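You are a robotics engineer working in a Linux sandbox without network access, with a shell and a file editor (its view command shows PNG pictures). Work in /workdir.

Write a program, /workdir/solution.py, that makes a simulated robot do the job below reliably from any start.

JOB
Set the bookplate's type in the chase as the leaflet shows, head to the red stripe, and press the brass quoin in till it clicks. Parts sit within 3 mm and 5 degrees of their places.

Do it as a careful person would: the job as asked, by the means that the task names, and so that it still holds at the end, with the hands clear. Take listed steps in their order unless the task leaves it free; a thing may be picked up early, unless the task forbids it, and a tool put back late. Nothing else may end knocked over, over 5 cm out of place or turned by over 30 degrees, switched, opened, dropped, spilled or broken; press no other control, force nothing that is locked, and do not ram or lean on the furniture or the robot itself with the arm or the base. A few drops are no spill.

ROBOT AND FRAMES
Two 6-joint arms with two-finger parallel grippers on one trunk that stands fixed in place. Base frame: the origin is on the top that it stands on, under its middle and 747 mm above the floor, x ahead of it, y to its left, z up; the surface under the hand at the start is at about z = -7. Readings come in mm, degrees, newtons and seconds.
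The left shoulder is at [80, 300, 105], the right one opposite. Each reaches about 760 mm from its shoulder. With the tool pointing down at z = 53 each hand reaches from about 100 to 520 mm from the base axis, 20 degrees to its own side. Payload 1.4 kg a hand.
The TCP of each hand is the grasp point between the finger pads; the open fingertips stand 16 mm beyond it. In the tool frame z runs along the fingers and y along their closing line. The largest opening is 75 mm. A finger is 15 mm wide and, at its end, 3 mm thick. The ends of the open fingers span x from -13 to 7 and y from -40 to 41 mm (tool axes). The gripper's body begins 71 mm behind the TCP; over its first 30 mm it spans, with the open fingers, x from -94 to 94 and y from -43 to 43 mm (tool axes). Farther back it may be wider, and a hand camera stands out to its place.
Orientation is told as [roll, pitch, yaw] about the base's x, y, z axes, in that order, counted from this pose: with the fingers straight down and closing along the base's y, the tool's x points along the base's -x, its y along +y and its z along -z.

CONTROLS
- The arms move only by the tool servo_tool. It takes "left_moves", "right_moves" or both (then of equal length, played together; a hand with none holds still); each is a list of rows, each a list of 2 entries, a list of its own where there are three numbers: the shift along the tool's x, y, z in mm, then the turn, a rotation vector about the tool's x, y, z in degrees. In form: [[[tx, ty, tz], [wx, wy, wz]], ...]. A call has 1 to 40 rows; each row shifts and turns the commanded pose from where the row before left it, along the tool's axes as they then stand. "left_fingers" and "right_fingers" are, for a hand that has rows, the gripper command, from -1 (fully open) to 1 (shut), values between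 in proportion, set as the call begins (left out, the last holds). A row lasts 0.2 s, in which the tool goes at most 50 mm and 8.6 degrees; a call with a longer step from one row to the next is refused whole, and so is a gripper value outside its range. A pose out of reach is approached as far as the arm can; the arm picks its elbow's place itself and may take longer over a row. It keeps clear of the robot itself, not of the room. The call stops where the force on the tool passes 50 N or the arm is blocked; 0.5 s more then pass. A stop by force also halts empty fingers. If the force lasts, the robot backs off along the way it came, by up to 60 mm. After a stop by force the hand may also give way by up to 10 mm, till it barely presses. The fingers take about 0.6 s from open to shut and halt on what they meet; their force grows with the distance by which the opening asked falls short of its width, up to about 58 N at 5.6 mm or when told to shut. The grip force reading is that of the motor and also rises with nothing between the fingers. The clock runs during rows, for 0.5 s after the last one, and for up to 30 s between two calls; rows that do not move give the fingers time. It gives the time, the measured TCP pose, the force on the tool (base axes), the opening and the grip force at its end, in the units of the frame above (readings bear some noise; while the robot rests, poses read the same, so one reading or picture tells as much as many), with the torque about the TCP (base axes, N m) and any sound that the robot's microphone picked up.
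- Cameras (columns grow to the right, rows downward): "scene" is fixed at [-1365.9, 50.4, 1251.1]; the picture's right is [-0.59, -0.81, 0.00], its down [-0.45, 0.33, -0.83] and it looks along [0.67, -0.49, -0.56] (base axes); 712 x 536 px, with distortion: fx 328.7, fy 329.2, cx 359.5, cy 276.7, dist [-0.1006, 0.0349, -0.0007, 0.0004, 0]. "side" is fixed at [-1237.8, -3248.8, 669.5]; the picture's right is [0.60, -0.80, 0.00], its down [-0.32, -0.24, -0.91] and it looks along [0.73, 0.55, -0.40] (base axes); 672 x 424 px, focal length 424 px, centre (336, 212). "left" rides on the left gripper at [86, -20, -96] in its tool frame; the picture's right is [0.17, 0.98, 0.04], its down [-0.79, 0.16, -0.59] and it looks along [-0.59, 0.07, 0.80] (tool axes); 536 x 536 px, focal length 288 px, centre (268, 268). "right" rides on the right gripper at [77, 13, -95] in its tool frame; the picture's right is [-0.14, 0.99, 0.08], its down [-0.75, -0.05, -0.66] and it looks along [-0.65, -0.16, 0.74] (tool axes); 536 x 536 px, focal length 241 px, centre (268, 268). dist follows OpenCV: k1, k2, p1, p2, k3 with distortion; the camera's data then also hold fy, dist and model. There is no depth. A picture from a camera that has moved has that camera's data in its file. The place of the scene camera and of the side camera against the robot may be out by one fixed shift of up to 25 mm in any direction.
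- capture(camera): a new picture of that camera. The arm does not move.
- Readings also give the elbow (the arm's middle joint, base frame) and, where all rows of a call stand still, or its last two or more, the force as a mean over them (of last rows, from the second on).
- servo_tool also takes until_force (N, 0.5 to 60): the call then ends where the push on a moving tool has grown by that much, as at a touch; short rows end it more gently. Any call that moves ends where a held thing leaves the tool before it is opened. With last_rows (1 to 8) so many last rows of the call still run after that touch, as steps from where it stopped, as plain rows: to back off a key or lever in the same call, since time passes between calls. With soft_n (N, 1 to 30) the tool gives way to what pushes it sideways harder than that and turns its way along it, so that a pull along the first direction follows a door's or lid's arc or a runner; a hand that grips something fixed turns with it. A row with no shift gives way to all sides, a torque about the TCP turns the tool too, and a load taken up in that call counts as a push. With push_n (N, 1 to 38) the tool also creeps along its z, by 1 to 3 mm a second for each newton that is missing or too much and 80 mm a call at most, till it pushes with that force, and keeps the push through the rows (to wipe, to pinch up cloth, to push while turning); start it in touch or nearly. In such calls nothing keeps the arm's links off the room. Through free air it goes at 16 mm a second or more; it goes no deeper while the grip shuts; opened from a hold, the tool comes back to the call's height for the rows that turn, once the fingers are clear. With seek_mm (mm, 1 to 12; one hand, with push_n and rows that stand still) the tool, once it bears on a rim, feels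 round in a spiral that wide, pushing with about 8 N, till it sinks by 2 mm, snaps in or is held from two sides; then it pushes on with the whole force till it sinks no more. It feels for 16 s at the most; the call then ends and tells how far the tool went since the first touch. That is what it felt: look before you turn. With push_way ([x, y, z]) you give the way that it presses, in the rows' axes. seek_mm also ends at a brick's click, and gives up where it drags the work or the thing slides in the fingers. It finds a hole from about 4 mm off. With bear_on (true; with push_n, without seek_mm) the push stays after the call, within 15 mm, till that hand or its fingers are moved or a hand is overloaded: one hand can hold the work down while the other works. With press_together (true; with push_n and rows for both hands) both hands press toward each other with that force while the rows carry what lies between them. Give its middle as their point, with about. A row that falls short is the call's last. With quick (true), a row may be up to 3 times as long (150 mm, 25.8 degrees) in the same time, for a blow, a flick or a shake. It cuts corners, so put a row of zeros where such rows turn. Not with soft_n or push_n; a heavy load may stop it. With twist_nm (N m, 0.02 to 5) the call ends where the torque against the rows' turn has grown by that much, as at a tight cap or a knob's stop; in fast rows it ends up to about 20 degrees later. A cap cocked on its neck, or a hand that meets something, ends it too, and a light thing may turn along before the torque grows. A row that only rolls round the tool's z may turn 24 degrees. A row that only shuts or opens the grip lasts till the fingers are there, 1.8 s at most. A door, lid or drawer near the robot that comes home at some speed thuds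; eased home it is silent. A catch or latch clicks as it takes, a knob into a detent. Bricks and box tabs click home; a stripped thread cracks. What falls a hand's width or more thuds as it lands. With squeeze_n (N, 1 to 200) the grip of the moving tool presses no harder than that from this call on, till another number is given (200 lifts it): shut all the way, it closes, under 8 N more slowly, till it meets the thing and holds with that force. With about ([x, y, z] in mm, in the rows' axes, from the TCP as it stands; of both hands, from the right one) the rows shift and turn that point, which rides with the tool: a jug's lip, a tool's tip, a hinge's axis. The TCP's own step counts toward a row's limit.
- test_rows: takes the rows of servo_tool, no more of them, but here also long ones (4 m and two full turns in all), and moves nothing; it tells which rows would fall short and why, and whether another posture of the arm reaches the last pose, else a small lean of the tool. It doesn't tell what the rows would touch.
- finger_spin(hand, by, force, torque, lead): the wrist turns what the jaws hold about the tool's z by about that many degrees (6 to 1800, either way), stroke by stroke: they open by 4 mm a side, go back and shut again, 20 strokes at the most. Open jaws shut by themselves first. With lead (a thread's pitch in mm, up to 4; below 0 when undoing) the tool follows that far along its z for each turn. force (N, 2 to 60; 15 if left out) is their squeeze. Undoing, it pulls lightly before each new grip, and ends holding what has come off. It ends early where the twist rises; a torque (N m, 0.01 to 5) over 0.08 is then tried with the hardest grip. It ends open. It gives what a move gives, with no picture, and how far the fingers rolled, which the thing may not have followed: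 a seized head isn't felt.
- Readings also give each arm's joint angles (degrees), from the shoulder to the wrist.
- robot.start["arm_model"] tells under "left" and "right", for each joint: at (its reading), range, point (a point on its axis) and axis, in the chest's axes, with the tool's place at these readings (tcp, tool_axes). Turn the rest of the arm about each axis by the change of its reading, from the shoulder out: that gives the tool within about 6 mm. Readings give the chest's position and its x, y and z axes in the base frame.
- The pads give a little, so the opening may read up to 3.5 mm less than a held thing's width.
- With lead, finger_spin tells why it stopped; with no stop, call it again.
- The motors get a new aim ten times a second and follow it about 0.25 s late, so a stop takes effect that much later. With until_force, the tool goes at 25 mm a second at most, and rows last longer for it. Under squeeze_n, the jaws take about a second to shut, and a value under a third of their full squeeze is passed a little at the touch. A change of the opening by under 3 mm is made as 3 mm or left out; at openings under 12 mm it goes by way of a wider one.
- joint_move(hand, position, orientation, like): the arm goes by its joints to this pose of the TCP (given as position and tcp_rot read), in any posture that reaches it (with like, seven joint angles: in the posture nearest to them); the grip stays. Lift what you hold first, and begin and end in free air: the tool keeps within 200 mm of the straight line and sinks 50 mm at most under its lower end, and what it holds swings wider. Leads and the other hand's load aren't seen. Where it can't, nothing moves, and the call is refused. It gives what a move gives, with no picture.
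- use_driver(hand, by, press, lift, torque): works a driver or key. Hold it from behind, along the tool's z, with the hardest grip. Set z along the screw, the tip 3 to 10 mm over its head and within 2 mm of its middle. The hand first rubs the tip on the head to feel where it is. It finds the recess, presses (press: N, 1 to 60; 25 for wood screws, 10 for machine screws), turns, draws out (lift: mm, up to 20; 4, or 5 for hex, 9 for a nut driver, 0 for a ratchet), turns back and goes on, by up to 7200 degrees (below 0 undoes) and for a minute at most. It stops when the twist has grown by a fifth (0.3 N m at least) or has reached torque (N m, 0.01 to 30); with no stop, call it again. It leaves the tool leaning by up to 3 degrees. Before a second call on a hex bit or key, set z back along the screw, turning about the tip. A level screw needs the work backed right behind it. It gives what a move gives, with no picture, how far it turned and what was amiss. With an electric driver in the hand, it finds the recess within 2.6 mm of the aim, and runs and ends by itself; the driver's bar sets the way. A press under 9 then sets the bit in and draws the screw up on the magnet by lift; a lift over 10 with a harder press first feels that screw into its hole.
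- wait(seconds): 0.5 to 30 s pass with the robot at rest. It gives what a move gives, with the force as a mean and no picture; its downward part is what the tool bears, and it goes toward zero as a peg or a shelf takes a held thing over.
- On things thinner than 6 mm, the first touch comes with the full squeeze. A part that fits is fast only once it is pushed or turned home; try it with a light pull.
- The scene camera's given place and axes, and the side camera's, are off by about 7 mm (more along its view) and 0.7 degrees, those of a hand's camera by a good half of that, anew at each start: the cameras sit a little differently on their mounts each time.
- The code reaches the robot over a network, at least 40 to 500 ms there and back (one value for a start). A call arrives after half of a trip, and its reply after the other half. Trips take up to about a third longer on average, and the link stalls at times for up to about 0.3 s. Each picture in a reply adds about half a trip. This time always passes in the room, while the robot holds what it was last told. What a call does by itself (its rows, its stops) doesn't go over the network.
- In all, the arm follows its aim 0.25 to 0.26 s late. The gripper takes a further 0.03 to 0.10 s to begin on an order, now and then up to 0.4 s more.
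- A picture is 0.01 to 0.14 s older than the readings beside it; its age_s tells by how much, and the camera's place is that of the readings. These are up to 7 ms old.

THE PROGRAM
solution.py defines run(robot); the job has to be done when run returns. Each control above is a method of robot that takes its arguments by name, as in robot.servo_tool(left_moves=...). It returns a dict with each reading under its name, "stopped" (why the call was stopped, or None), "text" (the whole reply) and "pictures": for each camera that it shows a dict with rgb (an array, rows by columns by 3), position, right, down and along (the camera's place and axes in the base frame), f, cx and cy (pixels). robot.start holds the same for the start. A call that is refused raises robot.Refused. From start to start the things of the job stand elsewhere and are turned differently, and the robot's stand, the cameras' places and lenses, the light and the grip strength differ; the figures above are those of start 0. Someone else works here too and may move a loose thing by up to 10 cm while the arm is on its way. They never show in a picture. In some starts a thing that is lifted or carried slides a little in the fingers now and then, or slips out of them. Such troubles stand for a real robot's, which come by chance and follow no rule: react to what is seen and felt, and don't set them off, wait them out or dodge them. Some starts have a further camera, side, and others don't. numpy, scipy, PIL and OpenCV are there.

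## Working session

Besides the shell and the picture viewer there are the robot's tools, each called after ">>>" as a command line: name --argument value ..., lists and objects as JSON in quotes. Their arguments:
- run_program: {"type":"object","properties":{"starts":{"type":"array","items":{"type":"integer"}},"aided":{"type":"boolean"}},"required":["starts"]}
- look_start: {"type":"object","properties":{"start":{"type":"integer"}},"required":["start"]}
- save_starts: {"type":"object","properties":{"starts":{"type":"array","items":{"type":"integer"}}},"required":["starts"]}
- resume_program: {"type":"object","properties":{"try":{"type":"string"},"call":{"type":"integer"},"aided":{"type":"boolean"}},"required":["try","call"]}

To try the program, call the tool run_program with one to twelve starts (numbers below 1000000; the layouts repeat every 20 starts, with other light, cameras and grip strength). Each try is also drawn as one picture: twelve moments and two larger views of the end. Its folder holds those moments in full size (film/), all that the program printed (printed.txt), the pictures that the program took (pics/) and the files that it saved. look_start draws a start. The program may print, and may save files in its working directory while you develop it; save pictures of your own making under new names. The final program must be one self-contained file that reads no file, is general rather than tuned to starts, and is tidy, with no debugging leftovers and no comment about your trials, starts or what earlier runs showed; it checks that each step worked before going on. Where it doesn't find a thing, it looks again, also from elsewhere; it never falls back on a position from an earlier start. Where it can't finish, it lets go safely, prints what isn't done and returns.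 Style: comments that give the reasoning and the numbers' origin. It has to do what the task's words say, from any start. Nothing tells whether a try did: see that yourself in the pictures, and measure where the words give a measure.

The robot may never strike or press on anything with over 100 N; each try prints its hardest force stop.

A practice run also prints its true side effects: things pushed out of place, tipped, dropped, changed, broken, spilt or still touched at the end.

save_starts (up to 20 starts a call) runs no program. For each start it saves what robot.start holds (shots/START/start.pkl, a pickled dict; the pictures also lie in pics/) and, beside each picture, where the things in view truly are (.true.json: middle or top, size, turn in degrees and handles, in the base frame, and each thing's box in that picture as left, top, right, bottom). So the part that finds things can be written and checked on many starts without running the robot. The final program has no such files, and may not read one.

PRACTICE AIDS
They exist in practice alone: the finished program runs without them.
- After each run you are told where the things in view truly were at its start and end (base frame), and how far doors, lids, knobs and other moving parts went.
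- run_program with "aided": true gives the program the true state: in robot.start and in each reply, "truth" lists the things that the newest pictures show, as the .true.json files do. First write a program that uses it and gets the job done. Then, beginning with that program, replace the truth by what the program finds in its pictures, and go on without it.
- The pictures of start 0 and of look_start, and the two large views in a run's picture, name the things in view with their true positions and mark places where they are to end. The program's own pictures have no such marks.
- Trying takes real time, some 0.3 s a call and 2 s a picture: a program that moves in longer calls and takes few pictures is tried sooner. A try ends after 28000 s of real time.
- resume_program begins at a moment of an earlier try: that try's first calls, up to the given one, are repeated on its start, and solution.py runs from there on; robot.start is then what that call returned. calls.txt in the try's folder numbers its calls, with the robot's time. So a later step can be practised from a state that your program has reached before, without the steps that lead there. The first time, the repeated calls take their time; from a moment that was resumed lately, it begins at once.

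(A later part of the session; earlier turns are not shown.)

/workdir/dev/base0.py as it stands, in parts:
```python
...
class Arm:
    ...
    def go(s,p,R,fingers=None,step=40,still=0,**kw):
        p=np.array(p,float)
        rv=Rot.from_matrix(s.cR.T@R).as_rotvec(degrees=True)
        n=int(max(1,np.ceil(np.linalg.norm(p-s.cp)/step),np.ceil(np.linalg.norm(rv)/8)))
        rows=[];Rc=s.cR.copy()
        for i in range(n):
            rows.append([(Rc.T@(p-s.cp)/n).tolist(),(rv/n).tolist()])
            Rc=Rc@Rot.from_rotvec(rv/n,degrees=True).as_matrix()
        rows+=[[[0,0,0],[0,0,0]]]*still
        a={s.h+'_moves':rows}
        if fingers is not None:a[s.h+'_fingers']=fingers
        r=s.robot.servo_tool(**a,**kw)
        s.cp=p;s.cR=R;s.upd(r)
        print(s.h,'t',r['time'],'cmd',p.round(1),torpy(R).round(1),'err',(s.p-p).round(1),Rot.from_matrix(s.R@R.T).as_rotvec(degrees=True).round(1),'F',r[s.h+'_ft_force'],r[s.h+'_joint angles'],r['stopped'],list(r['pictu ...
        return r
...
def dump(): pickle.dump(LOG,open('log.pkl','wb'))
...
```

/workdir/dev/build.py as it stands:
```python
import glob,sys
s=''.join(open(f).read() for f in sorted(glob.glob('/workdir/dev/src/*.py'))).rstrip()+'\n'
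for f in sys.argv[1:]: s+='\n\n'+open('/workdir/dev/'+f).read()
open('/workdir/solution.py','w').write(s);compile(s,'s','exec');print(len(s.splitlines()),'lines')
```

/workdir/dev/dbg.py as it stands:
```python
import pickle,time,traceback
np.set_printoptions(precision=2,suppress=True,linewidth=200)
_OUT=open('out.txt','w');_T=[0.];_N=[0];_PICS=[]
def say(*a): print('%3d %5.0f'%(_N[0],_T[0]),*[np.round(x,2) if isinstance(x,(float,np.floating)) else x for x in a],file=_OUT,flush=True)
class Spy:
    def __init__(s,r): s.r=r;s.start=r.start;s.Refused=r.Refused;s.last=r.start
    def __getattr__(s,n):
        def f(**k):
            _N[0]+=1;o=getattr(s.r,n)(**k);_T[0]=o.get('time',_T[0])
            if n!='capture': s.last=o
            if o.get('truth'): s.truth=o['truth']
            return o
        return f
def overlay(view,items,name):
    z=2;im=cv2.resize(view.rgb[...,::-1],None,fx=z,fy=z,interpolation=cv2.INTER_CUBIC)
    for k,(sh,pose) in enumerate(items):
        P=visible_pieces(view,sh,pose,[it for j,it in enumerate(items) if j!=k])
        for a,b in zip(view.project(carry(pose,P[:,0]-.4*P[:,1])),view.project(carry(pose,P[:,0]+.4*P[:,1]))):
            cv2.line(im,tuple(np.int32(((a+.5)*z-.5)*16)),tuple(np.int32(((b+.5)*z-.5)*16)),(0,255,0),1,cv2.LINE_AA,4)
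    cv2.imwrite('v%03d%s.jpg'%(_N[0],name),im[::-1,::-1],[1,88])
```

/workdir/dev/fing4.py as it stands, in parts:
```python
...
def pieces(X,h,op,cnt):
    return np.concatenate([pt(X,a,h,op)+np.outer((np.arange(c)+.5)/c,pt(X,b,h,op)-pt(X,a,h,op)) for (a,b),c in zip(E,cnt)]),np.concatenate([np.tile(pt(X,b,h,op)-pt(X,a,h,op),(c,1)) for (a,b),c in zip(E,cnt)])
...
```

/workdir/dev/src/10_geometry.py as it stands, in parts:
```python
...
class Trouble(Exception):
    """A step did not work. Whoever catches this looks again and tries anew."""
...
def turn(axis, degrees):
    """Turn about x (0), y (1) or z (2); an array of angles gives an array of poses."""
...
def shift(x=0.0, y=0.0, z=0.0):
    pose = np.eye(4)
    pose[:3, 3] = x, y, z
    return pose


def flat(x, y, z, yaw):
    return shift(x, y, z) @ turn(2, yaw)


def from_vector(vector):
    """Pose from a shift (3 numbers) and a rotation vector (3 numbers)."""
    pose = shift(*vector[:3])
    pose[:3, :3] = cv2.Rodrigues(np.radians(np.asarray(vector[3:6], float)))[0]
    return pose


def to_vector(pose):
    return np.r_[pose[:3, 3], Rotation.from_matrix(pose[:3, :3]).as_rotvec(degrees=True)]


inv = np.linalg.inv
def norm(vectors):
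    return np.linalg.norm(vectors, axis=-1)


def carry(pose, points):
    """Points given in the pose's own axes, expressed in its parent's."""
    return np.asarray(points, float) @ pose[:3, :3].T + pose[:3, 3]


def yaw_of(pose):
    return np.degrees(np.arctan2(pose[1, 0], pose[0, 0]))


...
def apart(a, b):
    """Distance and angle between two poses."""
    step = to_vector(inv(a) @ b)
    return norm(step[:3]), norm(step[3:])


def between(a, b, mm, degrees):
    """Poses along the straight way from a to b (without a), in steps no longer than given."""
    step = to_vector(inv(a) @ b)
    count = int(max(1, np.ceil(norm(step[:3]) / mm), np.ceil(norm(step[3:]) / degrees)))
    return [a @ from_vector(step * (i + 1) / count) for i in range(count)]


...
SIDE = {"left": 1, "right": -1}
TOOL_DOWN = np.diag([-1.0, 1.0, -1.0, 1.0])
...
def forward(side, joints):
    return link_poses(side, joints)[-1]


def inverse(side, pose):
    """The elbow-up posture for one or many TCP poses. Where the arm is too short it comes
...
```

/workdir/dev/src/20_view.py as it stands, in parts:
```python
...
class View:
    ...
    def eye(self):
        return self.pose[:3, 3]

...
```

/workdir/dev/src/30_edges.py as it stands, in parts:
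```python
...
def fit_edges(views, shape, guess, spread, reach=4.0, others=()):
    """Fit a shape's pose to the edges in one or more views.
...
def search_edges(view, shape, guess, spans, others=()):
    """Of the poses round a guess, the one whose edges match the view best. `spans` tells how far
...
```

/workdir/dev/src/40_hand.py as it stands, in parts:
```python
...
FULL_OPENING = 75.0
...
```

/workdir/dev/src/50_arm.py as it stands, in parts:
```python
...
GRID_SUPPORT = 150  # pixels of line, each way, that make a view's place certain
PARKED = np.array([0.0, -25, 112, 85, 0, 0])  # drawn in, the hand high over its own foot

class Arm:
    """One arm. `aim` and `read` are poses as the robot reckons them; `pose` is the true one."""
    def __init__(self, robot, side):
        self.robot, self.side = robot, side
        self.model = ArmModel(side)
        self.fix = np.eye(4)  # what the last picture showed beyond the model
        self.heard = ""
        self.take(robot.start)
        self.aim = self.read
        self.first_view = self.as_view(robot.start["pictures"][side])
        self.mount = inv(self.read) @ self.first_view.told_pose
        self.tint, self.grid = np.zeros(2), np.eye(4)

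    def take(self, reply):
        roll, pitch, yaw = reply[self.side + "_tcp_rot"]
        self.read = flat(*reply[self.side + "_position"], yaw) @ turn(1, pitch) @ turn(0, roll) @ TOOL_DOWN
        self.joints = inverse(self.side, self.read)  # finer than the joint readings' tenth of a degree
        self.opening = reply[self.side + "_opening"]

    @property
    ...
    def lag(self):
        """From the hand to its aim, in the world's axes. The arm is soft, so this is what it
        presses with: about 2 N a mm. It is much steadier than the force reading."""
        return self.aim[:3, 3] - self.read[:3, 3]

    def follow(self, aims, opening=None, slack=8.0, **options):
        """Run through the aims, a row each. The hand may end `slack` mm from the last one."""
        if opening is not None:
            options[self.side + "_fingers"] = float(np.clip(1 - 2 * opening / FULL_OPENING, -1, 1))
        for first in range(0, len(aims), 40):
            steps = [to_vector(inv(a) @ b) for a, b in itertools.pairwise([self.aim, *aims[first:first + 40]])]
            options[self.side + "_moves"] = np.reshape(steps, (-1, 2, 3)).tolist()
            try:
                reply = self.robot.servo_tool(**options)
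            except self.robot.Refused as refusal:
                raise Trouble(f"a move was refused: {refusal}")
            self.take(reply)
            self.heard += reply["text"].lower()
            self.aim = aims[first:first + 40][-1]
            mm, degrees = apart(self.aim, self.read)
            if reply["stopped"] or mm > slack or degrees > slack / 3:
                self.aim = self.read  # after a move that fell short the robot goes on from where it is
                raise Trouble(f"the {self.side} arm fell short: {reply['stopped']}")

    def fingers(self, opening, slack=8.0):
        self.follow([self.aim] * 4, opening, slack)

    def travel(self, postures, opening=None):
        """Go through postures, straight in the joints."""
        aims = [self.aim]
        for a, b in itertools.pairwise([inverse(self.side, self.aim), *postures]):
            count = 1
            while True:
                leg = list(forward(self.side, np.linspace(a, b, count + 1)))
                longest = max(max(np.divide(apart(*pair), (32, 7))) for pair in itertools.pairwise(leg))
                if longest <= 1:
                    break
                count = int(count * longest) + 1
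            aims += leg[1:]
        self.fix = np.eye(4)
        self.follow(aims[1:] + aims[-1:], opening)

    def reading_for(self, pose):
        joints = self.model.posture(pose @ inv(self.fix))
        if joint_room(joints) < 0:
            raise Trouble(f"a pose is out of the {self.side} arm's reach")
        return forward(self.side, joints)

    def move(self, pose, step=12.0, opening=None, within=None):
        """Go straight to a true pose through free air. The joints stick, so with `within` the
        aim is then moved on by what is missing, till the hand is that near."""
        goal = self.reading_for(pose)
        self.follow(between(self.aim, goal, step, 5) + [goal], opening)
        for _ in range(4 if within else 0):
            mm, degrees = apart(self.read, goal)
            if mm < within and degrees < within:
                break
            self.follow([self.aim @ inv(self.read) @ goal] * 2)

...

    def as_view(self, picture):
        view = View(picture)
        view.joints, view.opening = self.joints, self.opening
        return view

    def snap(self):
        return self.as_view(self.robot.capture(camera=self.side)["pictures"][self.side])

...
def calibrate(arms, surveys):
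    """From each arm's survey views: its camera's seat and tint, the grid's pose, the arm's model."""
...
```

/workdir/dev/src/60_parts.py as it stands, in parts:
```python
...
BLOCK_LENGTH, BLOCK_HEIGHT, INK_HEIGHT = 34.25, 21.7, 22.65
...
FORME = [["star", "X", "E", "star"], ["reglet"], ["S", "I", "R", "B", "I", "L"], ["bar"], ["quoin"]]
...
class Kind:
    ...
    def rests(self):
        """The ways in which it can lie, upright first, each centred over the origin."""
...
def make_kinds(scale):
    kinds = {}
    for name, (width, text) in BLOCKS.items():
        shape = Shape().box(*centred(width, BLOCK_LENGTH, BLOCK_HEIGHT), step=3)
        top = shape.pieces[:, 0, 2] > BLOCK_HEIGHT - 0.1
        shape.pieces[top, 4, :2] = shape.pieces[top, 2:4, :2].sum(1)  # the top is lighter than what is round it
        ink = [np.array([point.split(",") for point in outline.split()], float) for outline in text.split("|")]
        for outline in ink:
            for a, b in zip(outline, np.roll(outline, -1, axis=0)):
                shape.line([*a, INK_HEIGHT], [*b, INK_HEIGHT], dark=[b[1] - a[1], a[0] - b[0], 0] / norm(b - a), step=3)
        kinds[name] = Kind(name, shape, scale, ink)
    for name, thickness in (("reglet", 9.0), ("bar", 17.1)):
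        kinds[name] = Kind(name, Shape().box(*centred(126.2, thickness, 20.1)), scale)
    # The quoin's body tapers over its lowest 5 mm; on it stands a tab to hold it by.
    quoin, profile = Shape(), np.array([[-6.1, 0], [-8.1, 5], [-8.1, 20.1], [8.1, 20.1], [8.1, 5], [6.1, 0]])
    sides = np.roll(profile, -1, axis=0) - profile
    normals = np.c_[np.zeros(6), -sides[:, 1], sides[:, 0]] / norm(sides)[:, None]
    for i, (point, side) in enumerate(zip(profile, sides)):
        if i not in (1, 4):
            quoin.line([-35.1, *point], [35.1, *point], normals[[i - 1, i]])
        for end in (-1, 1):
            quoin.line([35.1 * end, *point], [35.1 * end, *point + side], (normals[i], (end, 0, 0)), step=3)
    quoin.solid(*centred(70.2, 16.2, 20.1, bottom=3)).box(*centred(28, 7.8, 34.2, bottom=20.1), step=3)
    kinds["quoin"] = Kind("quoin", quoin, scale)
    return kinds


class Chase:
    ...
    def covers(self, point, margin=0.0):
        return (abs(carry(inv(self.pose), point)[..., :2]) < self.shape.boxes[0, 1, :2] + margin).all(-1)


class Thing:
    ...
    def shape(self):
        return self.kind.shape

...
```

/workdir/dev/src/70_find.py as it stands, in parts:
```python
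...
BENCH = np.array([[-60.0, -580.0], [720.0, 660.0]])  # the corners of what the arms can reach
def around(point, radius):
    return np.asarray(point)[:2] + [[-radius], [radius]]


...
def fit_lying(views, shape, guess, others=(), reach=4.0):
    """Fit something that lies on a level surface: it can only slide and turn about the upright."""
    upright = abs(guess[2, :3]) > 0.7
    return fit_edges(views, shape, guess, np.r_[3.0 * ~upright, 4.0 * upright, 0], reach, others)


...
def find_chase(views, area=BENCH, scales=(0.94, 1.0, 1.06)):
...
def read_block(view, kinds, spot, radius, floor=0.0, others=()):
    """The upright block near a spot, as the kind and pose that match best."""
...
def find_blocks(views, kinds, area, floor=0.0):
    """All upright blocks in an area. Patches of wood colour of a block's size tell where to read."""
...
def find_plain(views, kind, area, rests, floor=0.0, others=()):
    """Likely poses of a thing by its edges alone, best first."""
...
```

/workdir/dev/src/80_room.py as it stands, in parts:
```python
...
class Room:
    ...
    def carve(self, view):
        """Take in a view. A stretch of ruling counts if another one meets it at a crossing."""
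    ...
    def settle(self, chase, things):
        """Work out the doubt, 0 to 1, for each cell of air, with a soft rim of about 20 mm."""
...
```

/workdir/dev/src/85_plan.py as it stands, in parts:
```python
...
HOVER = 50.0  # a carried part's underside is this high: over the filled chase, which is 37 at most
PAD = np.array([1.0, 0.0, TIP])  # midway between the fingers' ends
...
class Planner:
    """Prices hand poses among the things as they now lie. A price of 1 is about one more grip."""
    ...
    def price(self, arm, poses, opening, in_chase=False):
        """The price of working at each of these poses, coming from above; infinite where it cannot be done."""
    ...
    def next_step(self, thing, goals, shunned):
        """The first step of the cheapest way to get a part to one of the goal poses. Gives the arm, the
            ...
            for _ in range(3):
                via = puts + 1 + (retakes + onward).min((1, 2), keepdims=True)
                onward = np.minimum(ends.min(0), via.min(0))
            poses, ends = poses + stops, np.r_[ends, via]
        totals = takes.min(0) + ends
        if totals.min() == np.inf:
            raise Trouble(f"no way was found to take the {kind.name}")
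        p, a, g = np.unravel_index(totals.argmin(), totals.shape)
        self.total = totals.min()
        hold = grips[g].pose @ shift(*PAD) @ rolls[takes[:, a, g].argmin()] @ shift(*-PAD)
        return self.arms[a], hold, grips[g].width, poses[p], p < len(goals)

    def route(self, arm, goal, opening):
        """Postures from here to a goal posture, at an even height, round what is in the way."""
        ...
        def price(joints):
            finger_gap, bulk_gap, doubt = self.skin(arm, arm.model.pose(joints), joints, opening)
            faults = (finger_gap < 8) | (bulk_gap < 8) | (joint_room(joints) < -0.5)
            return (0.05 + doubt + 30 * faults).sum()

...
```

View /workdir/pics/m.png

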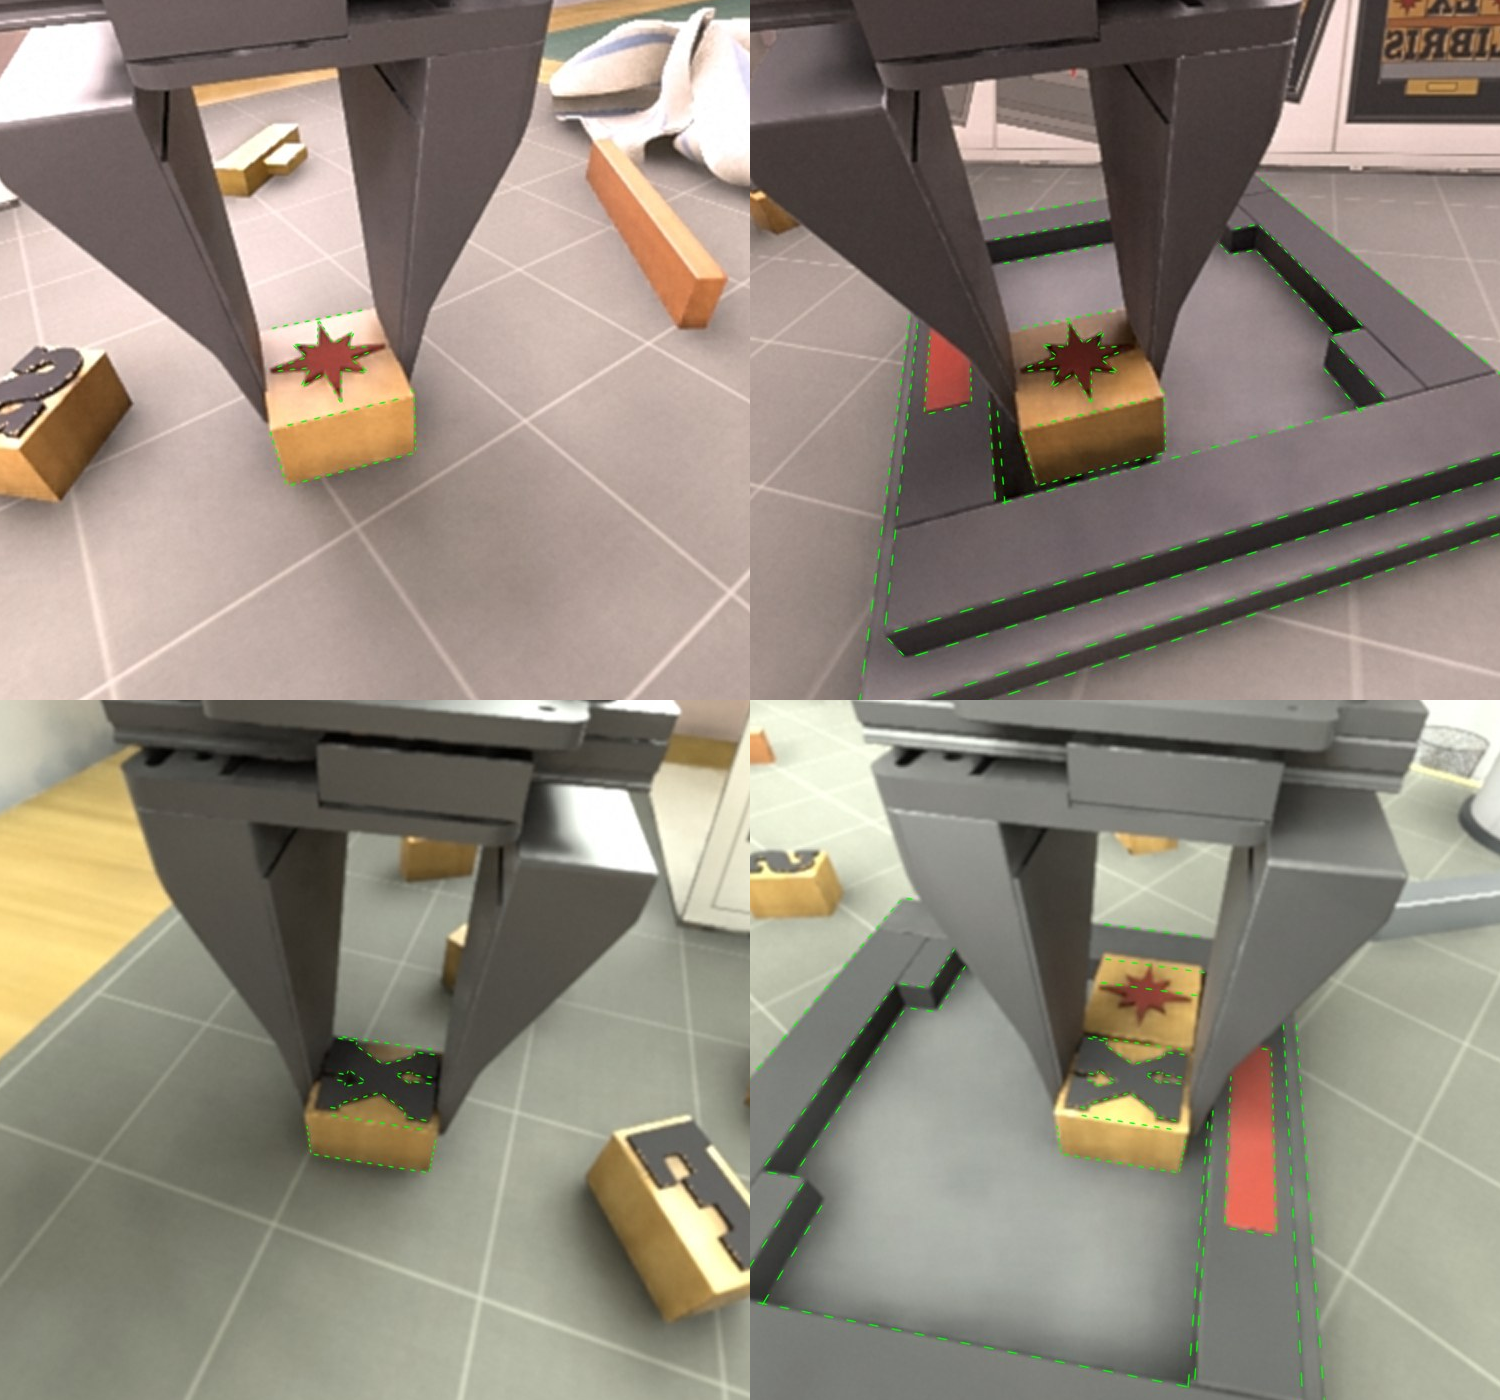

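```bash
cd /workdir/dev && python3 - <<'EOF'
p='src/50_arm.py';s=open(p).read()
s=s.replace('''PARKED = np''','''SWING_PLAY = 0.165  # degrees by which the arm trails its first motor, either way; no weight takes up that play
PARKED = np''')
s=s.replace('''        self.heard = ""
        self.take(robot.start)''','''        self.heard, self.swing = "", 0.0
        self.take(robot.start)''')
s=s.replace('''        self.opening = reply[self.side + "_opening"]
''','''        self.joints[0] = self.trail(self.joints[0])
        self.opening = reply[self.side + "_opening"]

    def trail(self, motor):
        self.swing = np.clip(self.swing, motor - SWING_PLAY, motor + SWING_PLAY)
        return self.swing
''')
s=s.replace('''            self.take(reply)
            self.heard''','''            for aim in aims[first:first + 40][:-2]:
                self.trail(inverse(self.side, aim)[0])
            self.take(reply)
            self.heard''')
s=s.replace('''        return forward(self.side, joints)

    def move''','''        joints[0] += np.clip(5 * (joints[0] - self.swing), -SWING_PLAY, SWING_PLAY)
        return forward(self.side, joints)

    def move''')
a=s.index('    def move(');b=s.index('    def as_view')
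s=s[:a]+'''    def move(self, pose, step=12.0, slack=8.0, exact=False):
        """Go straight to a true pose, `step` mm a row. The joints stick; to be `exact`, the aim is
        then moved on by most of what is missing, till the hand is within 0.7 mm."""
        goal = self.reading_for(pose)
        self.follow(between(self.aim, goal, step, step / 2.5) + [goal], slack=slack)
        for _ in range(3 if exact else 0):
            missing = to_vector(inv(self.read) @ goal)
            if norm(missing) < 0.7:
                break
            self.follow([self.aim @ from_vector(0.7 * missing)] * 2, slack=slack)

'''+s[b:]
# travel: merge short legs into full rows
a=s.index('        aims = [self.aim]\n        for a, b in itertools.pairwise([inverse');b=s.index('    def reading_for')
s=s[:a]+'''        fine = np.concatenate([np.linspace(a, b, 2 + int(norm(b - a)))
                               for a, b in itertools.pairwise([inverse(self.side, self.aim), *postures])])
        aims = [self.aim]
        for pose in forward(self.side, fine):
            if max(np.divide(apart(aims[-1], pose), (26, 6))) > 1:  # with a fine step more, within a row's limit
                aims.append(pose)
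        self.fix = np.eye(4)
        self.follow(aims[1:] + [pose, pose], opening)

'''+s[b:]
open(p,'w').write(s)
p='src/60_parts.py';s=open(p).read()
s=s.replace('''                shape.line([*a, INK_HEIGHT], [*b, INK_HEIGHT], dark=[b[1] - a[1], a[0] - b[0], 0] / norm(b - a), step=3)
''','''                # The letter's flanks are dark too, so on the near side its outline lies at their foot.
                inward = np.array([b[1] - a[1], a[0] - b[0], 0]) / norm(b - a)
                for height, facing in ((BLOCK_HEIGHT, -inward), (INK_HEIGHT, inward + [0, 0, 0.2])):
                    shape.line([*a, height], [*b, height], (facing, facing), inward, step=3)
''')
open(p,'w').write(s)
p='src/85_plan.py';s=open(p).read()
s=s.replace("        self.total = totals.min()\n","        say('plan', kind.name, self.arms[a].side, totals.min(), 'take', takes[:, a, g].min(), 'goal' if p < len(goals) else poses[p][:2, 3])  #D\n")
open(p,'w').write(s)
p='build.py';s=open(p).read()
s=s.replace("for f in sys.argv[1:]","if len(sys.argv)==1: s=''.join(l for l in s.splitlines(True) if not l.rstrip().endswith('#D'))\nfor f in sys.argv[1:]")
open(p,'w').write(s)
p='lib.py';s=open(p).read()
s=s.replace("np.set_printoptions","def say(*a): pass\ndef keep(*a): pass\nnp.set_printoptions",1)
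open(p,'w').write(s)
EOF
cat > src/90_job.py <<'EOF'
# ======================================================================================
# The job
# ======================================================================================

# Postures of the left arm (mirrored for the right) from which its camera sees its half of the
# mat. The hand stays high and near its own foot, where nothing tall stands.
SURVEY = np.array([[10, -20, 100, 85, 15, 85], [20, -20, 100, 85, -15, 85], [-10, -30, 115, 85, -30, 105],
                   [-30, 5, 87, 85, 0, 10], [-35, -10, 92, 85, 0, -80], [-20, -30, 112, 85, 30, -110]], float)
EITHER_WAY = ("star", "I", "reglet", "bar", "quoin")  # parts that are the same after a half turn


def raised(pose, height):
    return shift(z=height) @ pose


def nearest_way(pose, other):
    """The pose or its half turn, whichever is nearer to the other."""
    return min(pose, pose @ turn(2, 180), key=lambda way: apart(way, other)[1])


class Slot:
    """A place in the forme (its middle on the floor, in the chase's axes) and the part that is set there."""

    def __init__(self, kind, place, closes_line):
        self.kind, self.place, self.closes_line = kind, np.array(place), closes_line
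        self.thing = None


class Job:
    def __init__(self, robot):
        self.arms = [Arm(robot, side) for side in SIDE]
        self.arm = self.arms[0]  # the arm at work; the other one is parked
        self.held = self.in_hand = None
        self.loose, self.lines, self.shunned = [], [], []

    # ---------------------------------------------------------------- looking

    def tour(self):
        """Each arm's views from the survey postures."""
        surveys = []
        for arm in self.arms:
            mirror = SIDE[arm.side] ** np.array([1, 0, 0, 0, 1, 1])
            surveys.append([])
            for posture in (*SURVEY * mirror, PARKED):
                arm.travel([posture], FULL_OPENING)
                surveys[-1].append(arm.snap())
        return surveys

    def survey(self):
        for arm in self.arms:
            arm.travel([PARKED], FULL_OPENING)
        surveys = [views + [arm.first_view] for arm, views in zip(self.arms, self.tour())]
        calibrate(self.arms, surveys)
        views = [view for views in surveys for view in views if view.on_grid]
        self.room = Room(self.arm.grid)
        for view in views:
            self.room.carve(view)
        self.chase = find_chase(views)
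        self.kinds = make_kinds(self.chase.scale)
        self.loose = [b for b in find_blocks(views, [k for k in self.kinds.values() if k.ink], BENCH) if b.score > 0.72]
        for name in ("reglet", "bar", "quoin"):
            kind = self.kinds[name]
            found = find_plain(views, kind, BENCH, [kind.rests()[name == "quoin"]])
            self.loose += [thing for thing in found if not self.chase.covers(thing.middle)][:1]
        y = self.chase.head
        for names in FORME:
            sizes = np.array([self.kinds[name].size for name in names])
            xs = np.cumsum(sizes[:, 0]) - sizes[:, 0] / 2 - sizes[:, 0].sum() / 2
            self.lines.append([Slot(self.kinds[name], [x, y - sizes[0, 1] / 2, self.chase.floor], x == xs[-1])
                               for name, x in zip(names, xs)])
            y -= sizes[0, 1]
        say('found', self.chase.scale, ' '.join('%s:%.2f' % (b.kind.name, b.score) for b in self.loose))  #D

    @property
    def filled(self):
        return [slot for line in self.lines for slot in line if slot.thing]

    def look(self):
        view = self.arm.look()
        if view.on_grid:
            self.room.carve(view)
        keep(self, view)  #D
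        return view

    def screens(self, but=None):
        """What may hide something else from the camera."""
        things = self.loose + [slot.thing for slot in self.filled] + [self.chase] + [self.held] * bool(self.held)
        if self.held:
            self.held.pose = self.arm.pose @ self.in_hand
        return [(thing.shape, thing.pose) for thing in things if thing is not but]

    def see_loose(self, view, thing):
        """Find a loose part again, close to where it was."""
        kind, others = thing.kind, self.screens(but=thing)
        if kind.ink and thing.pose[2, 2] > 0.9:
            found = read_block(view, [kind], thing.middle, 15, thing.pose[2, 3], others)
            good = found.score > 0.65
        else:
            rest = max(kind.rests(), key=lambda rest: abs(rest[2, :3] @ thing.pose[2, :3]))
            found = find_plain([view], kind, around(thing.middle, kind.size[0] / 2 + 25), [rest], 0.0, others)[0]
            good = found.score > 0.4
        say('see', kind.name, view.on_grid, to_vector(inv(thing.pose) @ found.pose).round(1), found.score)  #D
        if not good:
            raise Trouble(f"the {kind.name} is not where it was")
        thing.pose = nearest_way(found.pose, thing.pose) if kind.name in EITHER_WAY else found.pose

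    def see_held(self, view):
        """Follow the part in the fingers, in case it has slid."""
        if self.arm.opening < 3:
            raise Trouble(f"the {self.held.kind.name} has left the fingers")
        fit = fit_edges([view], self.held.shape, self.arm.pose @ self.in_hand, [1, 1, 1, 1, 2, 1, 0], others=self.screens(self.held))  #D
        say('  slip', to_vector(inv(self.arm.pose @ self.in_hand) @ fit.pose).round(1), fit.score, self.arm.opening)  #D

    def see_chase(self, view):
        """Fit the chase anew; what is set in it goes along."""
        chase, others = self.chase, self.screens(but=self.chase)
        guess = flat(*chase.pose[:2, 3], 0, yaw_of(chase.pose))
        guess = search_edges(view, chase.shape, guess, np.array([10, 10, 0, 0, 0, 4]), others)
        fit = fit_edges([view], chase.shape, guess, [3, 3, 1, 0.4, 0.4, 2, 0], others=others)
        if apart(chase.pose, fit.pose)[0] > 1 or fit.score < 0.55 or not view.on_grid: say('  chase', view.on_grid, to_vector(inv(chase.pose) @ fit.pose).round(1), fit.score)  #D
        if fit.score < 0.35:
            raise Trouble("the chase is not where it was")
        for slot in self.filled:
            slot.thing.pose = fit.pose @ inv(chase.pose) @ slot.thing.pose
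        chase.pose = fit.pose

    def see_forme(self):
        view = self.look()
        self.see_chase(view)
        for slot in self.filled:
            thing, others = slot.thing, self.screens(but=slot.thing)
            fit = fit_lying([view], thing.shape, search_edges(view, thing.shape, thing.pose, np.array([3, 8, 0, 0, 0, 4]), others), others, 3)
            thing.score = fit.score
            if fit.count > 20 and fit.score > 0.4:
                thing.pose = fit.pose
        say('  forme', ' '.join('%s %.1f %.1f %.0f (%.1f)' % (s.kind.name, *self.offset(s)[[0, 1, 5]], s.thing.score) for s in self.filled[-6:]))  #D

    def offset(self, slot, pose=None):
        """Shift and turn of a pose (or of the slot's part) from the slot's place, in the chase's axes."""
        local = shift(*-slot.place) @ inv(self.chase.pose) @ (slot.thing.pose if pose is None else pose)
        return to_vector(nearest_way(local, np.eye(4)))

    # ---------------------------------------------------------------- moving parts

    def planner(self, but=None):
        things = self.loose + [slot.thing for slot in self.filled]
        self.room.settle(self.chase, things)
        return Planner(self.arms, self.room, self.chase, [thing for thing in things if thing is not but])

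    def park(self):
        self.arm.travel(self.planner().route(self.arm, PARKED, self.arm.opening))

    def go(self, arm, pose, opening=None):
        """Bring a hand to a pose in free air; the other arm makes way first."""
        if arm is not self.arm:
            self.park()
            self.arm = arm
        arm.travel(self.planner().route(arm, arm.model.posture(pose), opening or arm.opening), opening)

    def steer(self, point, goal, **how):
        """Move a frame that rides with the tool to a goal. Up to a degree of lean is left as it is:
        so small a turn would be lost in the wrist's play, and the fingers would then miss."""
        lean = to_vector(self.arm.pose @ point @ inv(goal))[3:5]
        if norm(lean) < 1:
            goal = shift(*goal[:3, 3]) @ from_vector([0, 0, 0, *lean, 0]) @ shift(*-goal[:3, 3]) @ goal
        self.arm.move(goal @ inv(point), **how)

    def take(self, thing, hold, width):
        arm = self.arm
        self.steer(inv(hold), raised(thing.pose, 22))
        thing.pose = fit_lying([self.look()], thing.shape, thing.pose, self.screens(but=thing), reach=6).pose
        self.steer(inv(hold), thing.pose, step=6, exact=True)
        arm.fingers(0)
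        if abs(arm.opening - width + 1) > 3:
            raise Trouble(f"the fingers did not close on the {thing.kind.name}")
        # Between the fingers the part has been squared and centred; the picture tells the rest.
        view = self.look()
        slip = to_vector(inv(arm.pose) @ thing.pose @ hold)
        self.in_hand = from_vector(slip * [1, 0, 1, 0, 1, 0]) @ inv(hold)
        axis = abs(self.in_hand[1, :3]).argmax()
        roll = np.degrees(np.arcsin(self.in_hand[2, axis] * np.sign(self.in_hand[1, axis])))
        self.in_hand = shift(*PAD) @ turn(0, -roll) @ shift(*-PAD) @ self.in_hand
        say('took', thing.kind.name, slip.round(1), roll, arm.opening - width)  #D
        self.loose.remove(thing)
        self.held, self.width = thing, width
        self.see_held(view)
        arm.move(raised(arm.pose, HOVER))

    def let_go(self, spare):
        arm, thing = self.arm, self.held
        thing.pose = arm.pose @ self.in_hand
        arm.fingers(self.width + spare)
        self.held = None
        arm.move(raised(arm.pose, 16), step=4)
        arm.move(raised(arm.pose, HOVER - 26))
        return thing

    def put_down(self, pose):
        """Set the held part on the mat."""
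        arm, planner, tools = self.arm, self.planner(), []
        for lean in (0, -7, 7, -15, 15):
            tool = pose @ inv(self.in_hand) @ shift(*PAD) @ turn(1, lean) @ shift(*-PAD)
            tools.append(raised(tool, -carry(tool @ self.in_hand, self.held.shape.pieces[:, 0])[:, 2].min()))
        prices = planner.price(arm, np.array(tools), self.width + 10) + [0, 0.4, 0.4, 0.8, 0.8]
        say('put', prices)  #D
        tool = tools[prices.argmin()]
        self.go(arm, raised(tool, HOVER))
        self.see_held(self.look())
        arm.move(raised(tool, 6))
        arm.move(raised(tool, -1), step=3)
        thing = self.let_go(10)
        arm.move(raised(arm.pose, 10))
        thing.pose = pose
        self.loose.append(thing)

    def fetch(self, slot):
        """Get the slot's part into a hand, held as it has to be set. Gives its turn in the chase."""
        ways = [turn(2, 0), turn(2, 180)][:1 + (slot.kind.name in EITHER_WAY)]
        thing = max((thing for thing in self.loose if thing.kind is slot.kind), key=lambda thing: thing.score)
        for _ in range(10):
            goals = [self.chase.pose @ shift(*slot.place) @ way for way in ways]
            arm, hold, width, goal, arrives = self.planner(but=thing).next_step(thing, goals, self.shunned)
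            before = thing.pose
            self.go(arm, raised(before @ hold, HOVER), width + Planner.SPARE)
            self.see_loose(self.look(), thing)
            if max(apart(before, thing.pose)) > 6:
                continue
            self.take(thing, hold, width)
            if arrives:
                return inv(self.chase.pose @ shift(*slot.place)) @ goal
            self.put_down(goal)
        raise Trouble(f"the {slot.kind.name} could not be taken the right way round")

    # ---------------------------------------------------------------- in the chase

    def set_in(self, slot, way):
        arm, name, wall = self.arm, slot.kind.name, self.chase.rim - self.chase.floor

        def at(x, y, z, tilt=0.0):
            return self.chase.pose @ shift(*slot.place + [x, y, z]) @ turn(1, -tilt) @ way

        def check():
            view = self.look()
            self.see_held(view)
            self.see_chase(view)
            say('  at', self.offset(slot, arm.pose @ self.in_hand).round(1), 'lag', arm.lag.round(1))  #D
            return self.offset(slot, arm.pose @ self.in_hand)

        top = INK_HEIGHT * self.chase.scale + 5
        if name == "quoin":
            path = [(0, 0, top), (0, 0, wall + 3)]
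        elif name == "bar":
            path = [(3, -3.3, top + 4, 4), (3, -3.3, wall, 4), (-1.8, -3.3, wall, 4), (-1, -4, 6), (-1, -5, -1.5)]
        elif name == "reglet":
            path = [(3, -7, top + 4, 4), (3, -7, wall, 4), (-1.8, -7, wall, 4), (-1, -7, 6), (-1, -7, -1.5)]
        elif slot.closes_line:
            path = [(3, -7, top), (3, -7, wall + 3.5), (-1.8, -7, wall + 3.5), (-1, -7, -1.5)]
        else:
            path = [(3, -7, top), (3, -7, 2), (-1.6, -7, 2), (-1.3, -7, -1.5)]
        self.go(arm, raised(at(*path[0]), 12) @ inv(self.in_hand))
        check()
        self.steer(self.in_hand, at(*path[0]), exact=True)
        check()
        self.steer(self.in_hand, at(*path[1]), step=5, exact=True)
        check()
        for point in path[2:]:
            self.steer(self.in_hand, at(*point), step=3)
            check()  #D
        if name == "quoin":
            for z in range(12, -16, -3):
                self.steer(self.in_hand, at(0, 0, z), step=3, slack=30)
                check()
                say(arm.robot.last[arm.side + '_ft_force'], [l for l in arm.robot.last['text'].splitlines() if not l.startswith(('left', 'right', 'chest', 'time'))])  #D
                if "click" in arm.heard:
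                    break
            arm.move(arm.pose)
        elif check()[2] > 2:
            raise Trouble(f"the {name} did not go down")
        x, y, _, _, _, yaw = self.offset(slot, arm.pose @ self.in_hand)
        slot.thing = self.let_go(3.5 if name == "bar" else 5)
        slot.thing.pose = at(x, y, 0) @ turn(2, yaw)
        self.see_forme()

    def push_home(self, slots):
        """Push parts toward the head with the shut fingers' ends."""
        for slot in slots:
            x, y = self.offset(slot)[:2]
            spot = slot.place + [x, -slot.kind.size[1] / 2 - 2, min(9, 0.45 * slot.kind.size[1])]
            turns = [turn(0, 12) @ TOOL_DOWN @ turn(2, flip) @ turn(1, tilt) @ shift(*-PAD)
                     for flip in (0, 180) for tilt in (0, -10, 10, -20, 20)]
            tools, planner = self.chase.pose @ shift(*spot) @ np.array(turns), self.planner()
            prices = np.array([planner.price(arm, tools, 0, in_chase=True)
                               + [0.5 * (apart(tool, arm.pose)[1] > 5) + 0.5 * (arm is not self.arm) for tool in tools]
                               for arm in self.arms])
            a, t = np.unravel_index(prices.argmin(), prices.shape)
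            arm = self.arms[a]
            say('push', slot.kind.name, arm.side, t, prices.min())  #D

            def at(y, z):
                return self.chase.pose @ shift(*spot + [0, y, z]) @ turns[t] @ shift(*PAD)

            if arm is not self.arm or arm.opening > 2 or apart(tools[t], arm.pose)[1] > 5:
                self.go(arm, at(y - 4, 32) @ shift(*-PAD), 0)
                self.see_chase(self.look())
            self.steer(shift(*PAD), at(y - 4, 24))
            self.steer(shift(*PAD), at(y - 4, 0), step=6, exact=True)
            self.steer(shift(*PAD), at(1.2, 0), step=2.5)
            self.steer(shift(*PAD), at(-3, 2), step=4)
            self.steer(shift(*PAD), at(-4, 30))
            slot.thing.pose = self.chase.pose @ shift(y=-y) @ inv(self.chase.pose) @ slot.thing.pose
        self.see_forme()

    def work(self):
        self.survey()
        for line in self.lines:
            for slot in line:
                self.set_in(slot, self.fetch(slot))
            for _ in range(3):
                behind = [slot for slot in line if self.offset(slot)[1] < -1 and slot.kind.name != "quoin"]
                if behind:
                    self.push_home(behind)
        self.park()


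def run(robot):
    robot = Spy(robot)  #D
    try:
        Job(robot).work()
    except Trouble as trouble:
        say(traceback.format_exc())  #D
        print(f"Not done: {trouble}")
EOF
cat >> dbg.py <<'EOF'
_LAST=[None];_KF=open('looks.pkl','wb')
def keep(job,view):
    items=[('chase',job.chase.pose)]+[(t.kind.name,t.pose) for t in job.loose+[s.thing for s in job.filled]]
    pickle.dump(dict(n=_N[0],side=job.arm.side,pose=view.pose,mount=job.arm.mount,opening=view.opening,on_grid=view.on_grid,tint=view.tint,f=view.focal,c=view.centre,scale=job.chase.scale,items=items,
        held=(job.held.kind.name,job.arm.pose@job.in_hand) if job.held else None,png=cv2.imencode('.png',view.rgb)[1]),_KF);_KF.flush()
EOF
python3 build.py dbg.py; df -h /workdir | tail -1
```

```text
1740 lines
/dev/vda        252G  2.6G   79G   4% /
```

>>> run_program --starts '[112,103]'

```text
start 112: the program ran to its end; ended at 198 s after 110 calls; force stops 0; side effects: type e is still touched; picture: runs/012_start112/film.png
truly, at the start (base frame, mm): type chase middle [353.0, -40.0, 6.0], turned 38.0 degrees; star block middle [333.0, -268.0, 6.0], turned 169.0 degrees; letter e block middle [219.0, 157.0, 6.0], turned 55.0 degrees; letter x block middle [324.0, 289.0, 6.0], turned -163.0 degrees; star block middle [398.0, 274.0, 6.0], turned -107.0 degrees; letter l block middle [392.0, 181.0, 6.0], turned 79.0 degrees; letter i block middle [457.0, 324.0, 6.0], turned 40.0 degrees; letter b block middle [219.0, 227.0, 6.0], turned 71.0 degrees; letter r block middle [197.0, -152.0, 6.0], turned 159.0 degrees; letter i block middle [119.0, 105.0, 6.0], turned 24.0 degrees; letter s block middle [360.0, -202.0, 6.0], turned -126.0 degrees; wooden reglet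 middle [363.0, -406.0, 4.0], turned 150.0 degrees; metal furniture bar middle [131.0, 1.0, 4.0], turned -29.0 degrees; spring quoin middle [513.0, -305.0, 3.0], turned -42.0 degrees; letter f block middle [327.0, 214.0, 7.0], turned -50.0 degrees; letter p block middle [425.0, 119.0, 6.0], turned -131.0 degrees
truly, at the end (base frame, mm): type chase middle [353.0, -40.0, 6.0], turned 38.0 degrees; star block middle [304.0, -42.0, 16.0], turned -148.0 degrees; letter e block middle [346.0, -9.0, 37.0], turned 38.0 degrees; letter x block middle [329.0, -21.0, 16.0], turned 38.0 degrees; star block middle [398.0, 274.0, 6.0], turned -107.0 degrees; letter l block middle [392.0, 181.0, 6.0], turned 79.0 degrees; letter b block middle [219.0, 227.0, 6.0], turned 71.0 degrees; letter r block middle [197.0, -152.0, 6.0], turned 159.0 degrees; letter i block middle [119.0, 105.0, 6.0], turned 24.0 degrees; letter s block middle [360.0, -202.0, 6.0], turned -126.0 degrees; wooden reglet middle [363.0, -406.0, 4.0], turned 150.0 degrees; metal furniture bar middle [131.0, 1.0, 4.0], turned -29.0 degrees; spring quoin middle [513.0, -305.0, 3.0], turned -42.0 degrees; letter p block middle [425.0, 119.0, 6.0], turned -131.0 degrees; letter f block middle [327.0, 214.0, 7.0], turned -50.0 degrees; glue bottle middle [210.0, -501.0, 83.0], turned 168.0 degrees
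Not done: the left arm fell short: None

start 103: the program ran to its end; ended at 202 s after 100 calls; force stops 0; side effects: type star1 is still touched; type x is still touched; picture: runs/012_start103/film.png
truly, at the start (base frame, mm): type chase middle [197.0, 12.0, 3.0], turned -92.0 degrees; star block middle [328.0, 270.0, 3.0], turned -92.0 degrees; letter e block middle [365.0, 200.0, 3.0], turned 38.0 degrees; letter x block middle [277.0, -394.0, 3.0], turned -109.0 degrees; star block middle [443.0, 15.0, 3.0], turned 93.0 degrees; letter l block middle [481.0, 117.0, 3.0], turned 159.0 degrees; letter i block middle [439.0, -114.0, 3.0], turned -57.0 degrees; letter b block middle [227.0, 154.0, 3.0], turned -175.0 degrees; letter r block middle [316.0, -219.0, 3.0], turned 66.0 degrees; letter i block middle [228.0, -276.0, 3.0], turned 98.0 degrees; wooden reglet middle [380.0, -416.0, 1.0], turned -144.0 degrees; metal furniture bar middle [389.0, -94.0, 1.0], turned 71.0 degrees; spring quoin middle [233.0, -167.0, -1.0], turned -175.0 degrees; letter f block middle [313.0, 168.0, 3.0], turned -121.0 degrees; letter p block middle [419.0, 72.0, 6.0], turned -83.0 degrees; bookplate leaflet middle [604.0, -141.0, 127.0], turned -101.0 degrees
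truly, at the end (base frame, mm): type chase middle [197.0, 12.0, 3.0], turned -92.0 degrees; star block middle [233.0, 58.0, 15.0], turned 87.0 degrees; letter x block middle [232.0, 22.0, 17.0], turned -92.0 degrees; star block middle [443.0, 15.0, 3.0], turned 93.0 degrees; letter l block middle [481.0, 117.0, 3.0], turned 159.0 degrees; letter i block middle [439.0, -114.0, 3.0], turned -57.0 degrees; letter b block middle [227.0, 154.0, 3.0], turned -175.0 degrees; letter r block middle [316.0, -219.0, 3.0], turned 66.0 degrees; letter i block middle [228.0, -276.0, 3.0], turned 98.0 degrees; letter s block middle [232.0, 250.0, 3.0], turned -127.0 degrees; wooden reglet middle [380.0, -416.0, 1.0], turned -144.0 degrees; metal furniture bar middle [389.0, -94.0, 1.0], turned 71.0 degrees; spring quoin middle [233.0, -167.0, -1.0], turned -175.0 degrees; letter f block middle [313.0, 168.0, 3.0], turned -121.0 degrees; letter p block middle [419.0, 72.0, 6.0], turned -83.0 degrees; bookplate leaflet middle [604.0, -141.0, 127.0], turned -101.0 degrees
Not done: the X did not go down
```

```bash
cd /workdir && cat > dev/o.sh <<'EOF'
#!/bin/bash
# o.sh start [pattern]
d=$(ls -d /workdir/runs/*_start$1 | tail -1)
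grep -E "${2:-.}" $d/out.txt | sed 's/  */ /g; s/\[ /[/g; s/ \]/]/g; s/-0\. /0 /g; s/\([0-9]\)\. /\1 /g' | cut -c1-220
EOF
chmod +x dev/o.sh; dev/o.sh 112 '^ *[0-9]'; dev/o.sh 103 '^ *[0-9]' | grep -v slip
```

```text
 30 63 found 0.93 L:0.97 R:0.96 star:0.96 star:0.96 B:0.96 S:0.95 X:0.95 P:0.95 I:0.91 I:0.91 E:0.91 F:0.73 reglet:0.80 bar:0.69 quoin:0.67
 30 63 plan star right 0.22 take 0.07 goal
 33 82 see star True [-0.1 0.1 0 0 0 0.3] 0.91
 40 91 took star [-1 -0.3 -0.5 0.2 0.1 0.2] 0.0 -0.89
 40 91 slip [-0.5 0.3 -0.4 -0.1 0.1 -0.] 0.82 30.9
 43 96 slip [-0.4 0.2 -0.2 -0.3 0.9 -0.3] 0.75 30.9
 43 96 at [0.6 -7.5 35.7 -0.4 0.1 -0.5] lag [1.7 0.5 1.5]
 48 102 slip [-0.3 0.1 0.4 -0.4 2.1 0.] 0.75 30.9
 48 102 at [4 -6.5 26.9 -0.2 0.5 0.3] lag [1.2 -2.1 0.6]
 53 109 slip [-0.3 0.1 0.8 -0.3 2.6 -0.1] 0.67 30.9
 53 109 at [2.8 -8 0.2 -0.2 0.7 -0.1] lag [-0.1 0.5 1.2]
 55 111 slip [-0.4 0 0.5 -0.7 2.4 -0.] 0.67 30.9
 55 111 at [-0.5 -6.7 1.3 -0.1 0.4 -0.] lag [-0.5 -0.9 0.6]
 57 113 slip [-0.3 0.2 0.6 0.1 2.3 -0.4] 0.66 30.9
 57 113 at [-0.5 -6.7 0.1 -0.1 0.1 0.] lag [0 -1.2 -1.4]
 58 113 slip [-0.5 0.3 0.5 0.2 2.5 -0.3] 0.65 30.9
 58 113 at [-0.5 -6.7 0.1 -0.1 0.1 0.] lag [0 -1.2 -1.4]
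 62 120 forme star -0.6 -6.6 -1 (0.9)
 62 120 plan X left 0.17 take 0.06 goal
 65 127 see X True [0.2 0 0 0 0 -0.7] 0.82
 71 135 took X [0.2 0.9 -0.3 0 -0.1 -0.2] -0.0 -1.19
 71 135 slip [0.1 -0.8 0.9 -0.8 1.4 -0.1] 0.67 30.6
 74 144 slip [0.5 -0.6 1.2 -0.4 1.2 -0.] 0.7 30.6
 74 144 at [8.4 -7.3 34 0.5 -1.2 0.8] lag [-1.7 0.5 0.9]
 79 149 slip [0.4 -0.6 1.2 -0.5 1.3 -0.1] 0.75 30.6
 79 149 at [2.2 -7.5 26.8 -0.1 0.1 -0.1] lag [-0.2 -0.2 1.]
 82 154 slip [-0.1 -0.7 0.3 -0.6 1 0.1] 0.74 30.6
 82 154 at [3.4 -6.2 2.5 0.2 0.2 0.2] lag [0.8 -0.1 -0.3]
 84 156 slip [0 -0.8 0.5 -0.7 1.3 0.2] 0.74 30.6
 84 156 at [3.7 -5.7 2.1 0.2 -1.2 0.2] lag [-2 -3.1 0.2]
 86 158 slip [0 -0.8 0.5 -0.9 1.2 0.2] 0.74 30.6
 86 158 at [3.8 -5.9 -0.1 0 -1.2 0.2] lag [-3.1 -3.8 -1.1]
 87 158 slip [0 -0.8 0.5 -0.9 1.1 0.2] 0.72 30.6
 87 158 at [3.8 -5.9 -0.1 0 -1.2 0.2] lag [-3.1 -3.8 -1.1]
 91 165 forme star 1.6 -7.2 -5 (0.8) X 4.1 -6.3 -1 (0.8)
 91 165 plan E left 0.21 take 0.07 goal
 93 173 see E True [0.1 0.2 0 0 0 -0.] 0.83
101 184 took E [0.4 1.2 -0.7 0.7 0.5 0.1] 0.0 -1.19
101 184 slip [0 0.8 0.8 0.2 -1 -0.7] 0.61 30.6
104 189 slip [0 1 0.7 0.8 -0.7 -0.2] 0.59 30.6
104 189 at [5.8 -5.8 37.3 -0.3 -0.9 0.1] lag [-1.1 -1.3 1.2]
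109 195 slip [-0.9 0.5 2.4 0.4 -1.5 -0.1] 0.61 30.6
109 195 at [2 -8.9 27 -0.4 -0.9 0.1] lag [0.2 0.4 0.]
110 198 Traceback (most recent call last):
 30 67 found 1.05 star:0.95 star:0.93 X:0.92 R:0.92 S:0.90 I:0.89 B:0.88 I:0.88 E:0.87 L:0.87 F:0.81 reglet:0.91 bar:0.83 quoin:0.78
 30 67 plan star left 0.21 take 0.11 goal
 32 86 see star True [0.1 0.1 0 0 0 179.9] 0.89
 38 94 took star [-0.2 -0.3 0.6 0.2 0 -0.4] 0.0 -0.9
 41 104 at [-2.4 -3.8 38.9 0.1 1.3 0.4] lag [-1 -0.7 -0.9]
 46 111 at [2.6 -8 27.6 0 0.2 -0.1] lag [-0.4 -0.1 0.1]
 49 115 at [2.1 -6 2.2 0.1 0.1 -0.] lag [0 0.5 -1.2]
 51 118 at [-0.4 -6.9 2.6 0.1 0.1 -0.] lag [-0.1 1.5 -0.5]
 53 120 at [-0.3 -6.9 0.3 0.2 0.1 0.3] lag [0.5 1.3 -1.5]
 54 120 at [-0.3 -6.9 0.3 0.2 0.1 0.3] lag [0.5 1.3 -1.5]
 58 127 forme star -0.1 -6.8 1 (0.8)
 58 127 plan X right 1.9 take 0.5 [300 -150.]
 61 137 see X True [0 0 0 0 0 0.1] 0.87
 68 146 took X [-1.4 0 -0.3 0.2 0.4 -0.1] -0.0 -0.9
 69 149 put [0.27 0.55 0.83 0.87 inf]
 77 167 plan X right 0.12 take 0.03 goal
 79 169 see X True [-1.8 0.3 0 0 0 -0.1] 0.75
 85 177 took X [-0.3 0.4 0 -0.2 0.2 -0.1] 0.0 -0.9
 88 186 at [5.8 -3.9 38 0.2 -1 -0.6] lag [-1.7 -0.9 -1.6]
 92 191 at [2.5 -9.1 28.5 -0.2 -0.2 0.2] lag [-0.2 -0.2 -0.9]
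 95 195 at [2.8 -6.3 2.6 -0.2 -0.5 0.1] lag [-0.5 -0.8 -2.6]
 97 198 at [0.8 -6.6 4.7 -0.3 -1.1 -0.1] lag [-0.4 1.6 -2.3]
 99 200 at [2.1 -7.6 2.8 -0.2 -1 0.] lag [0 3.1 -4.1]
100 200 at [2.1 -7.6 2.8 -0.2 -1 -0.] lag [0 3.1 -4.1]
100 200 Traceback (most recent call last):
```

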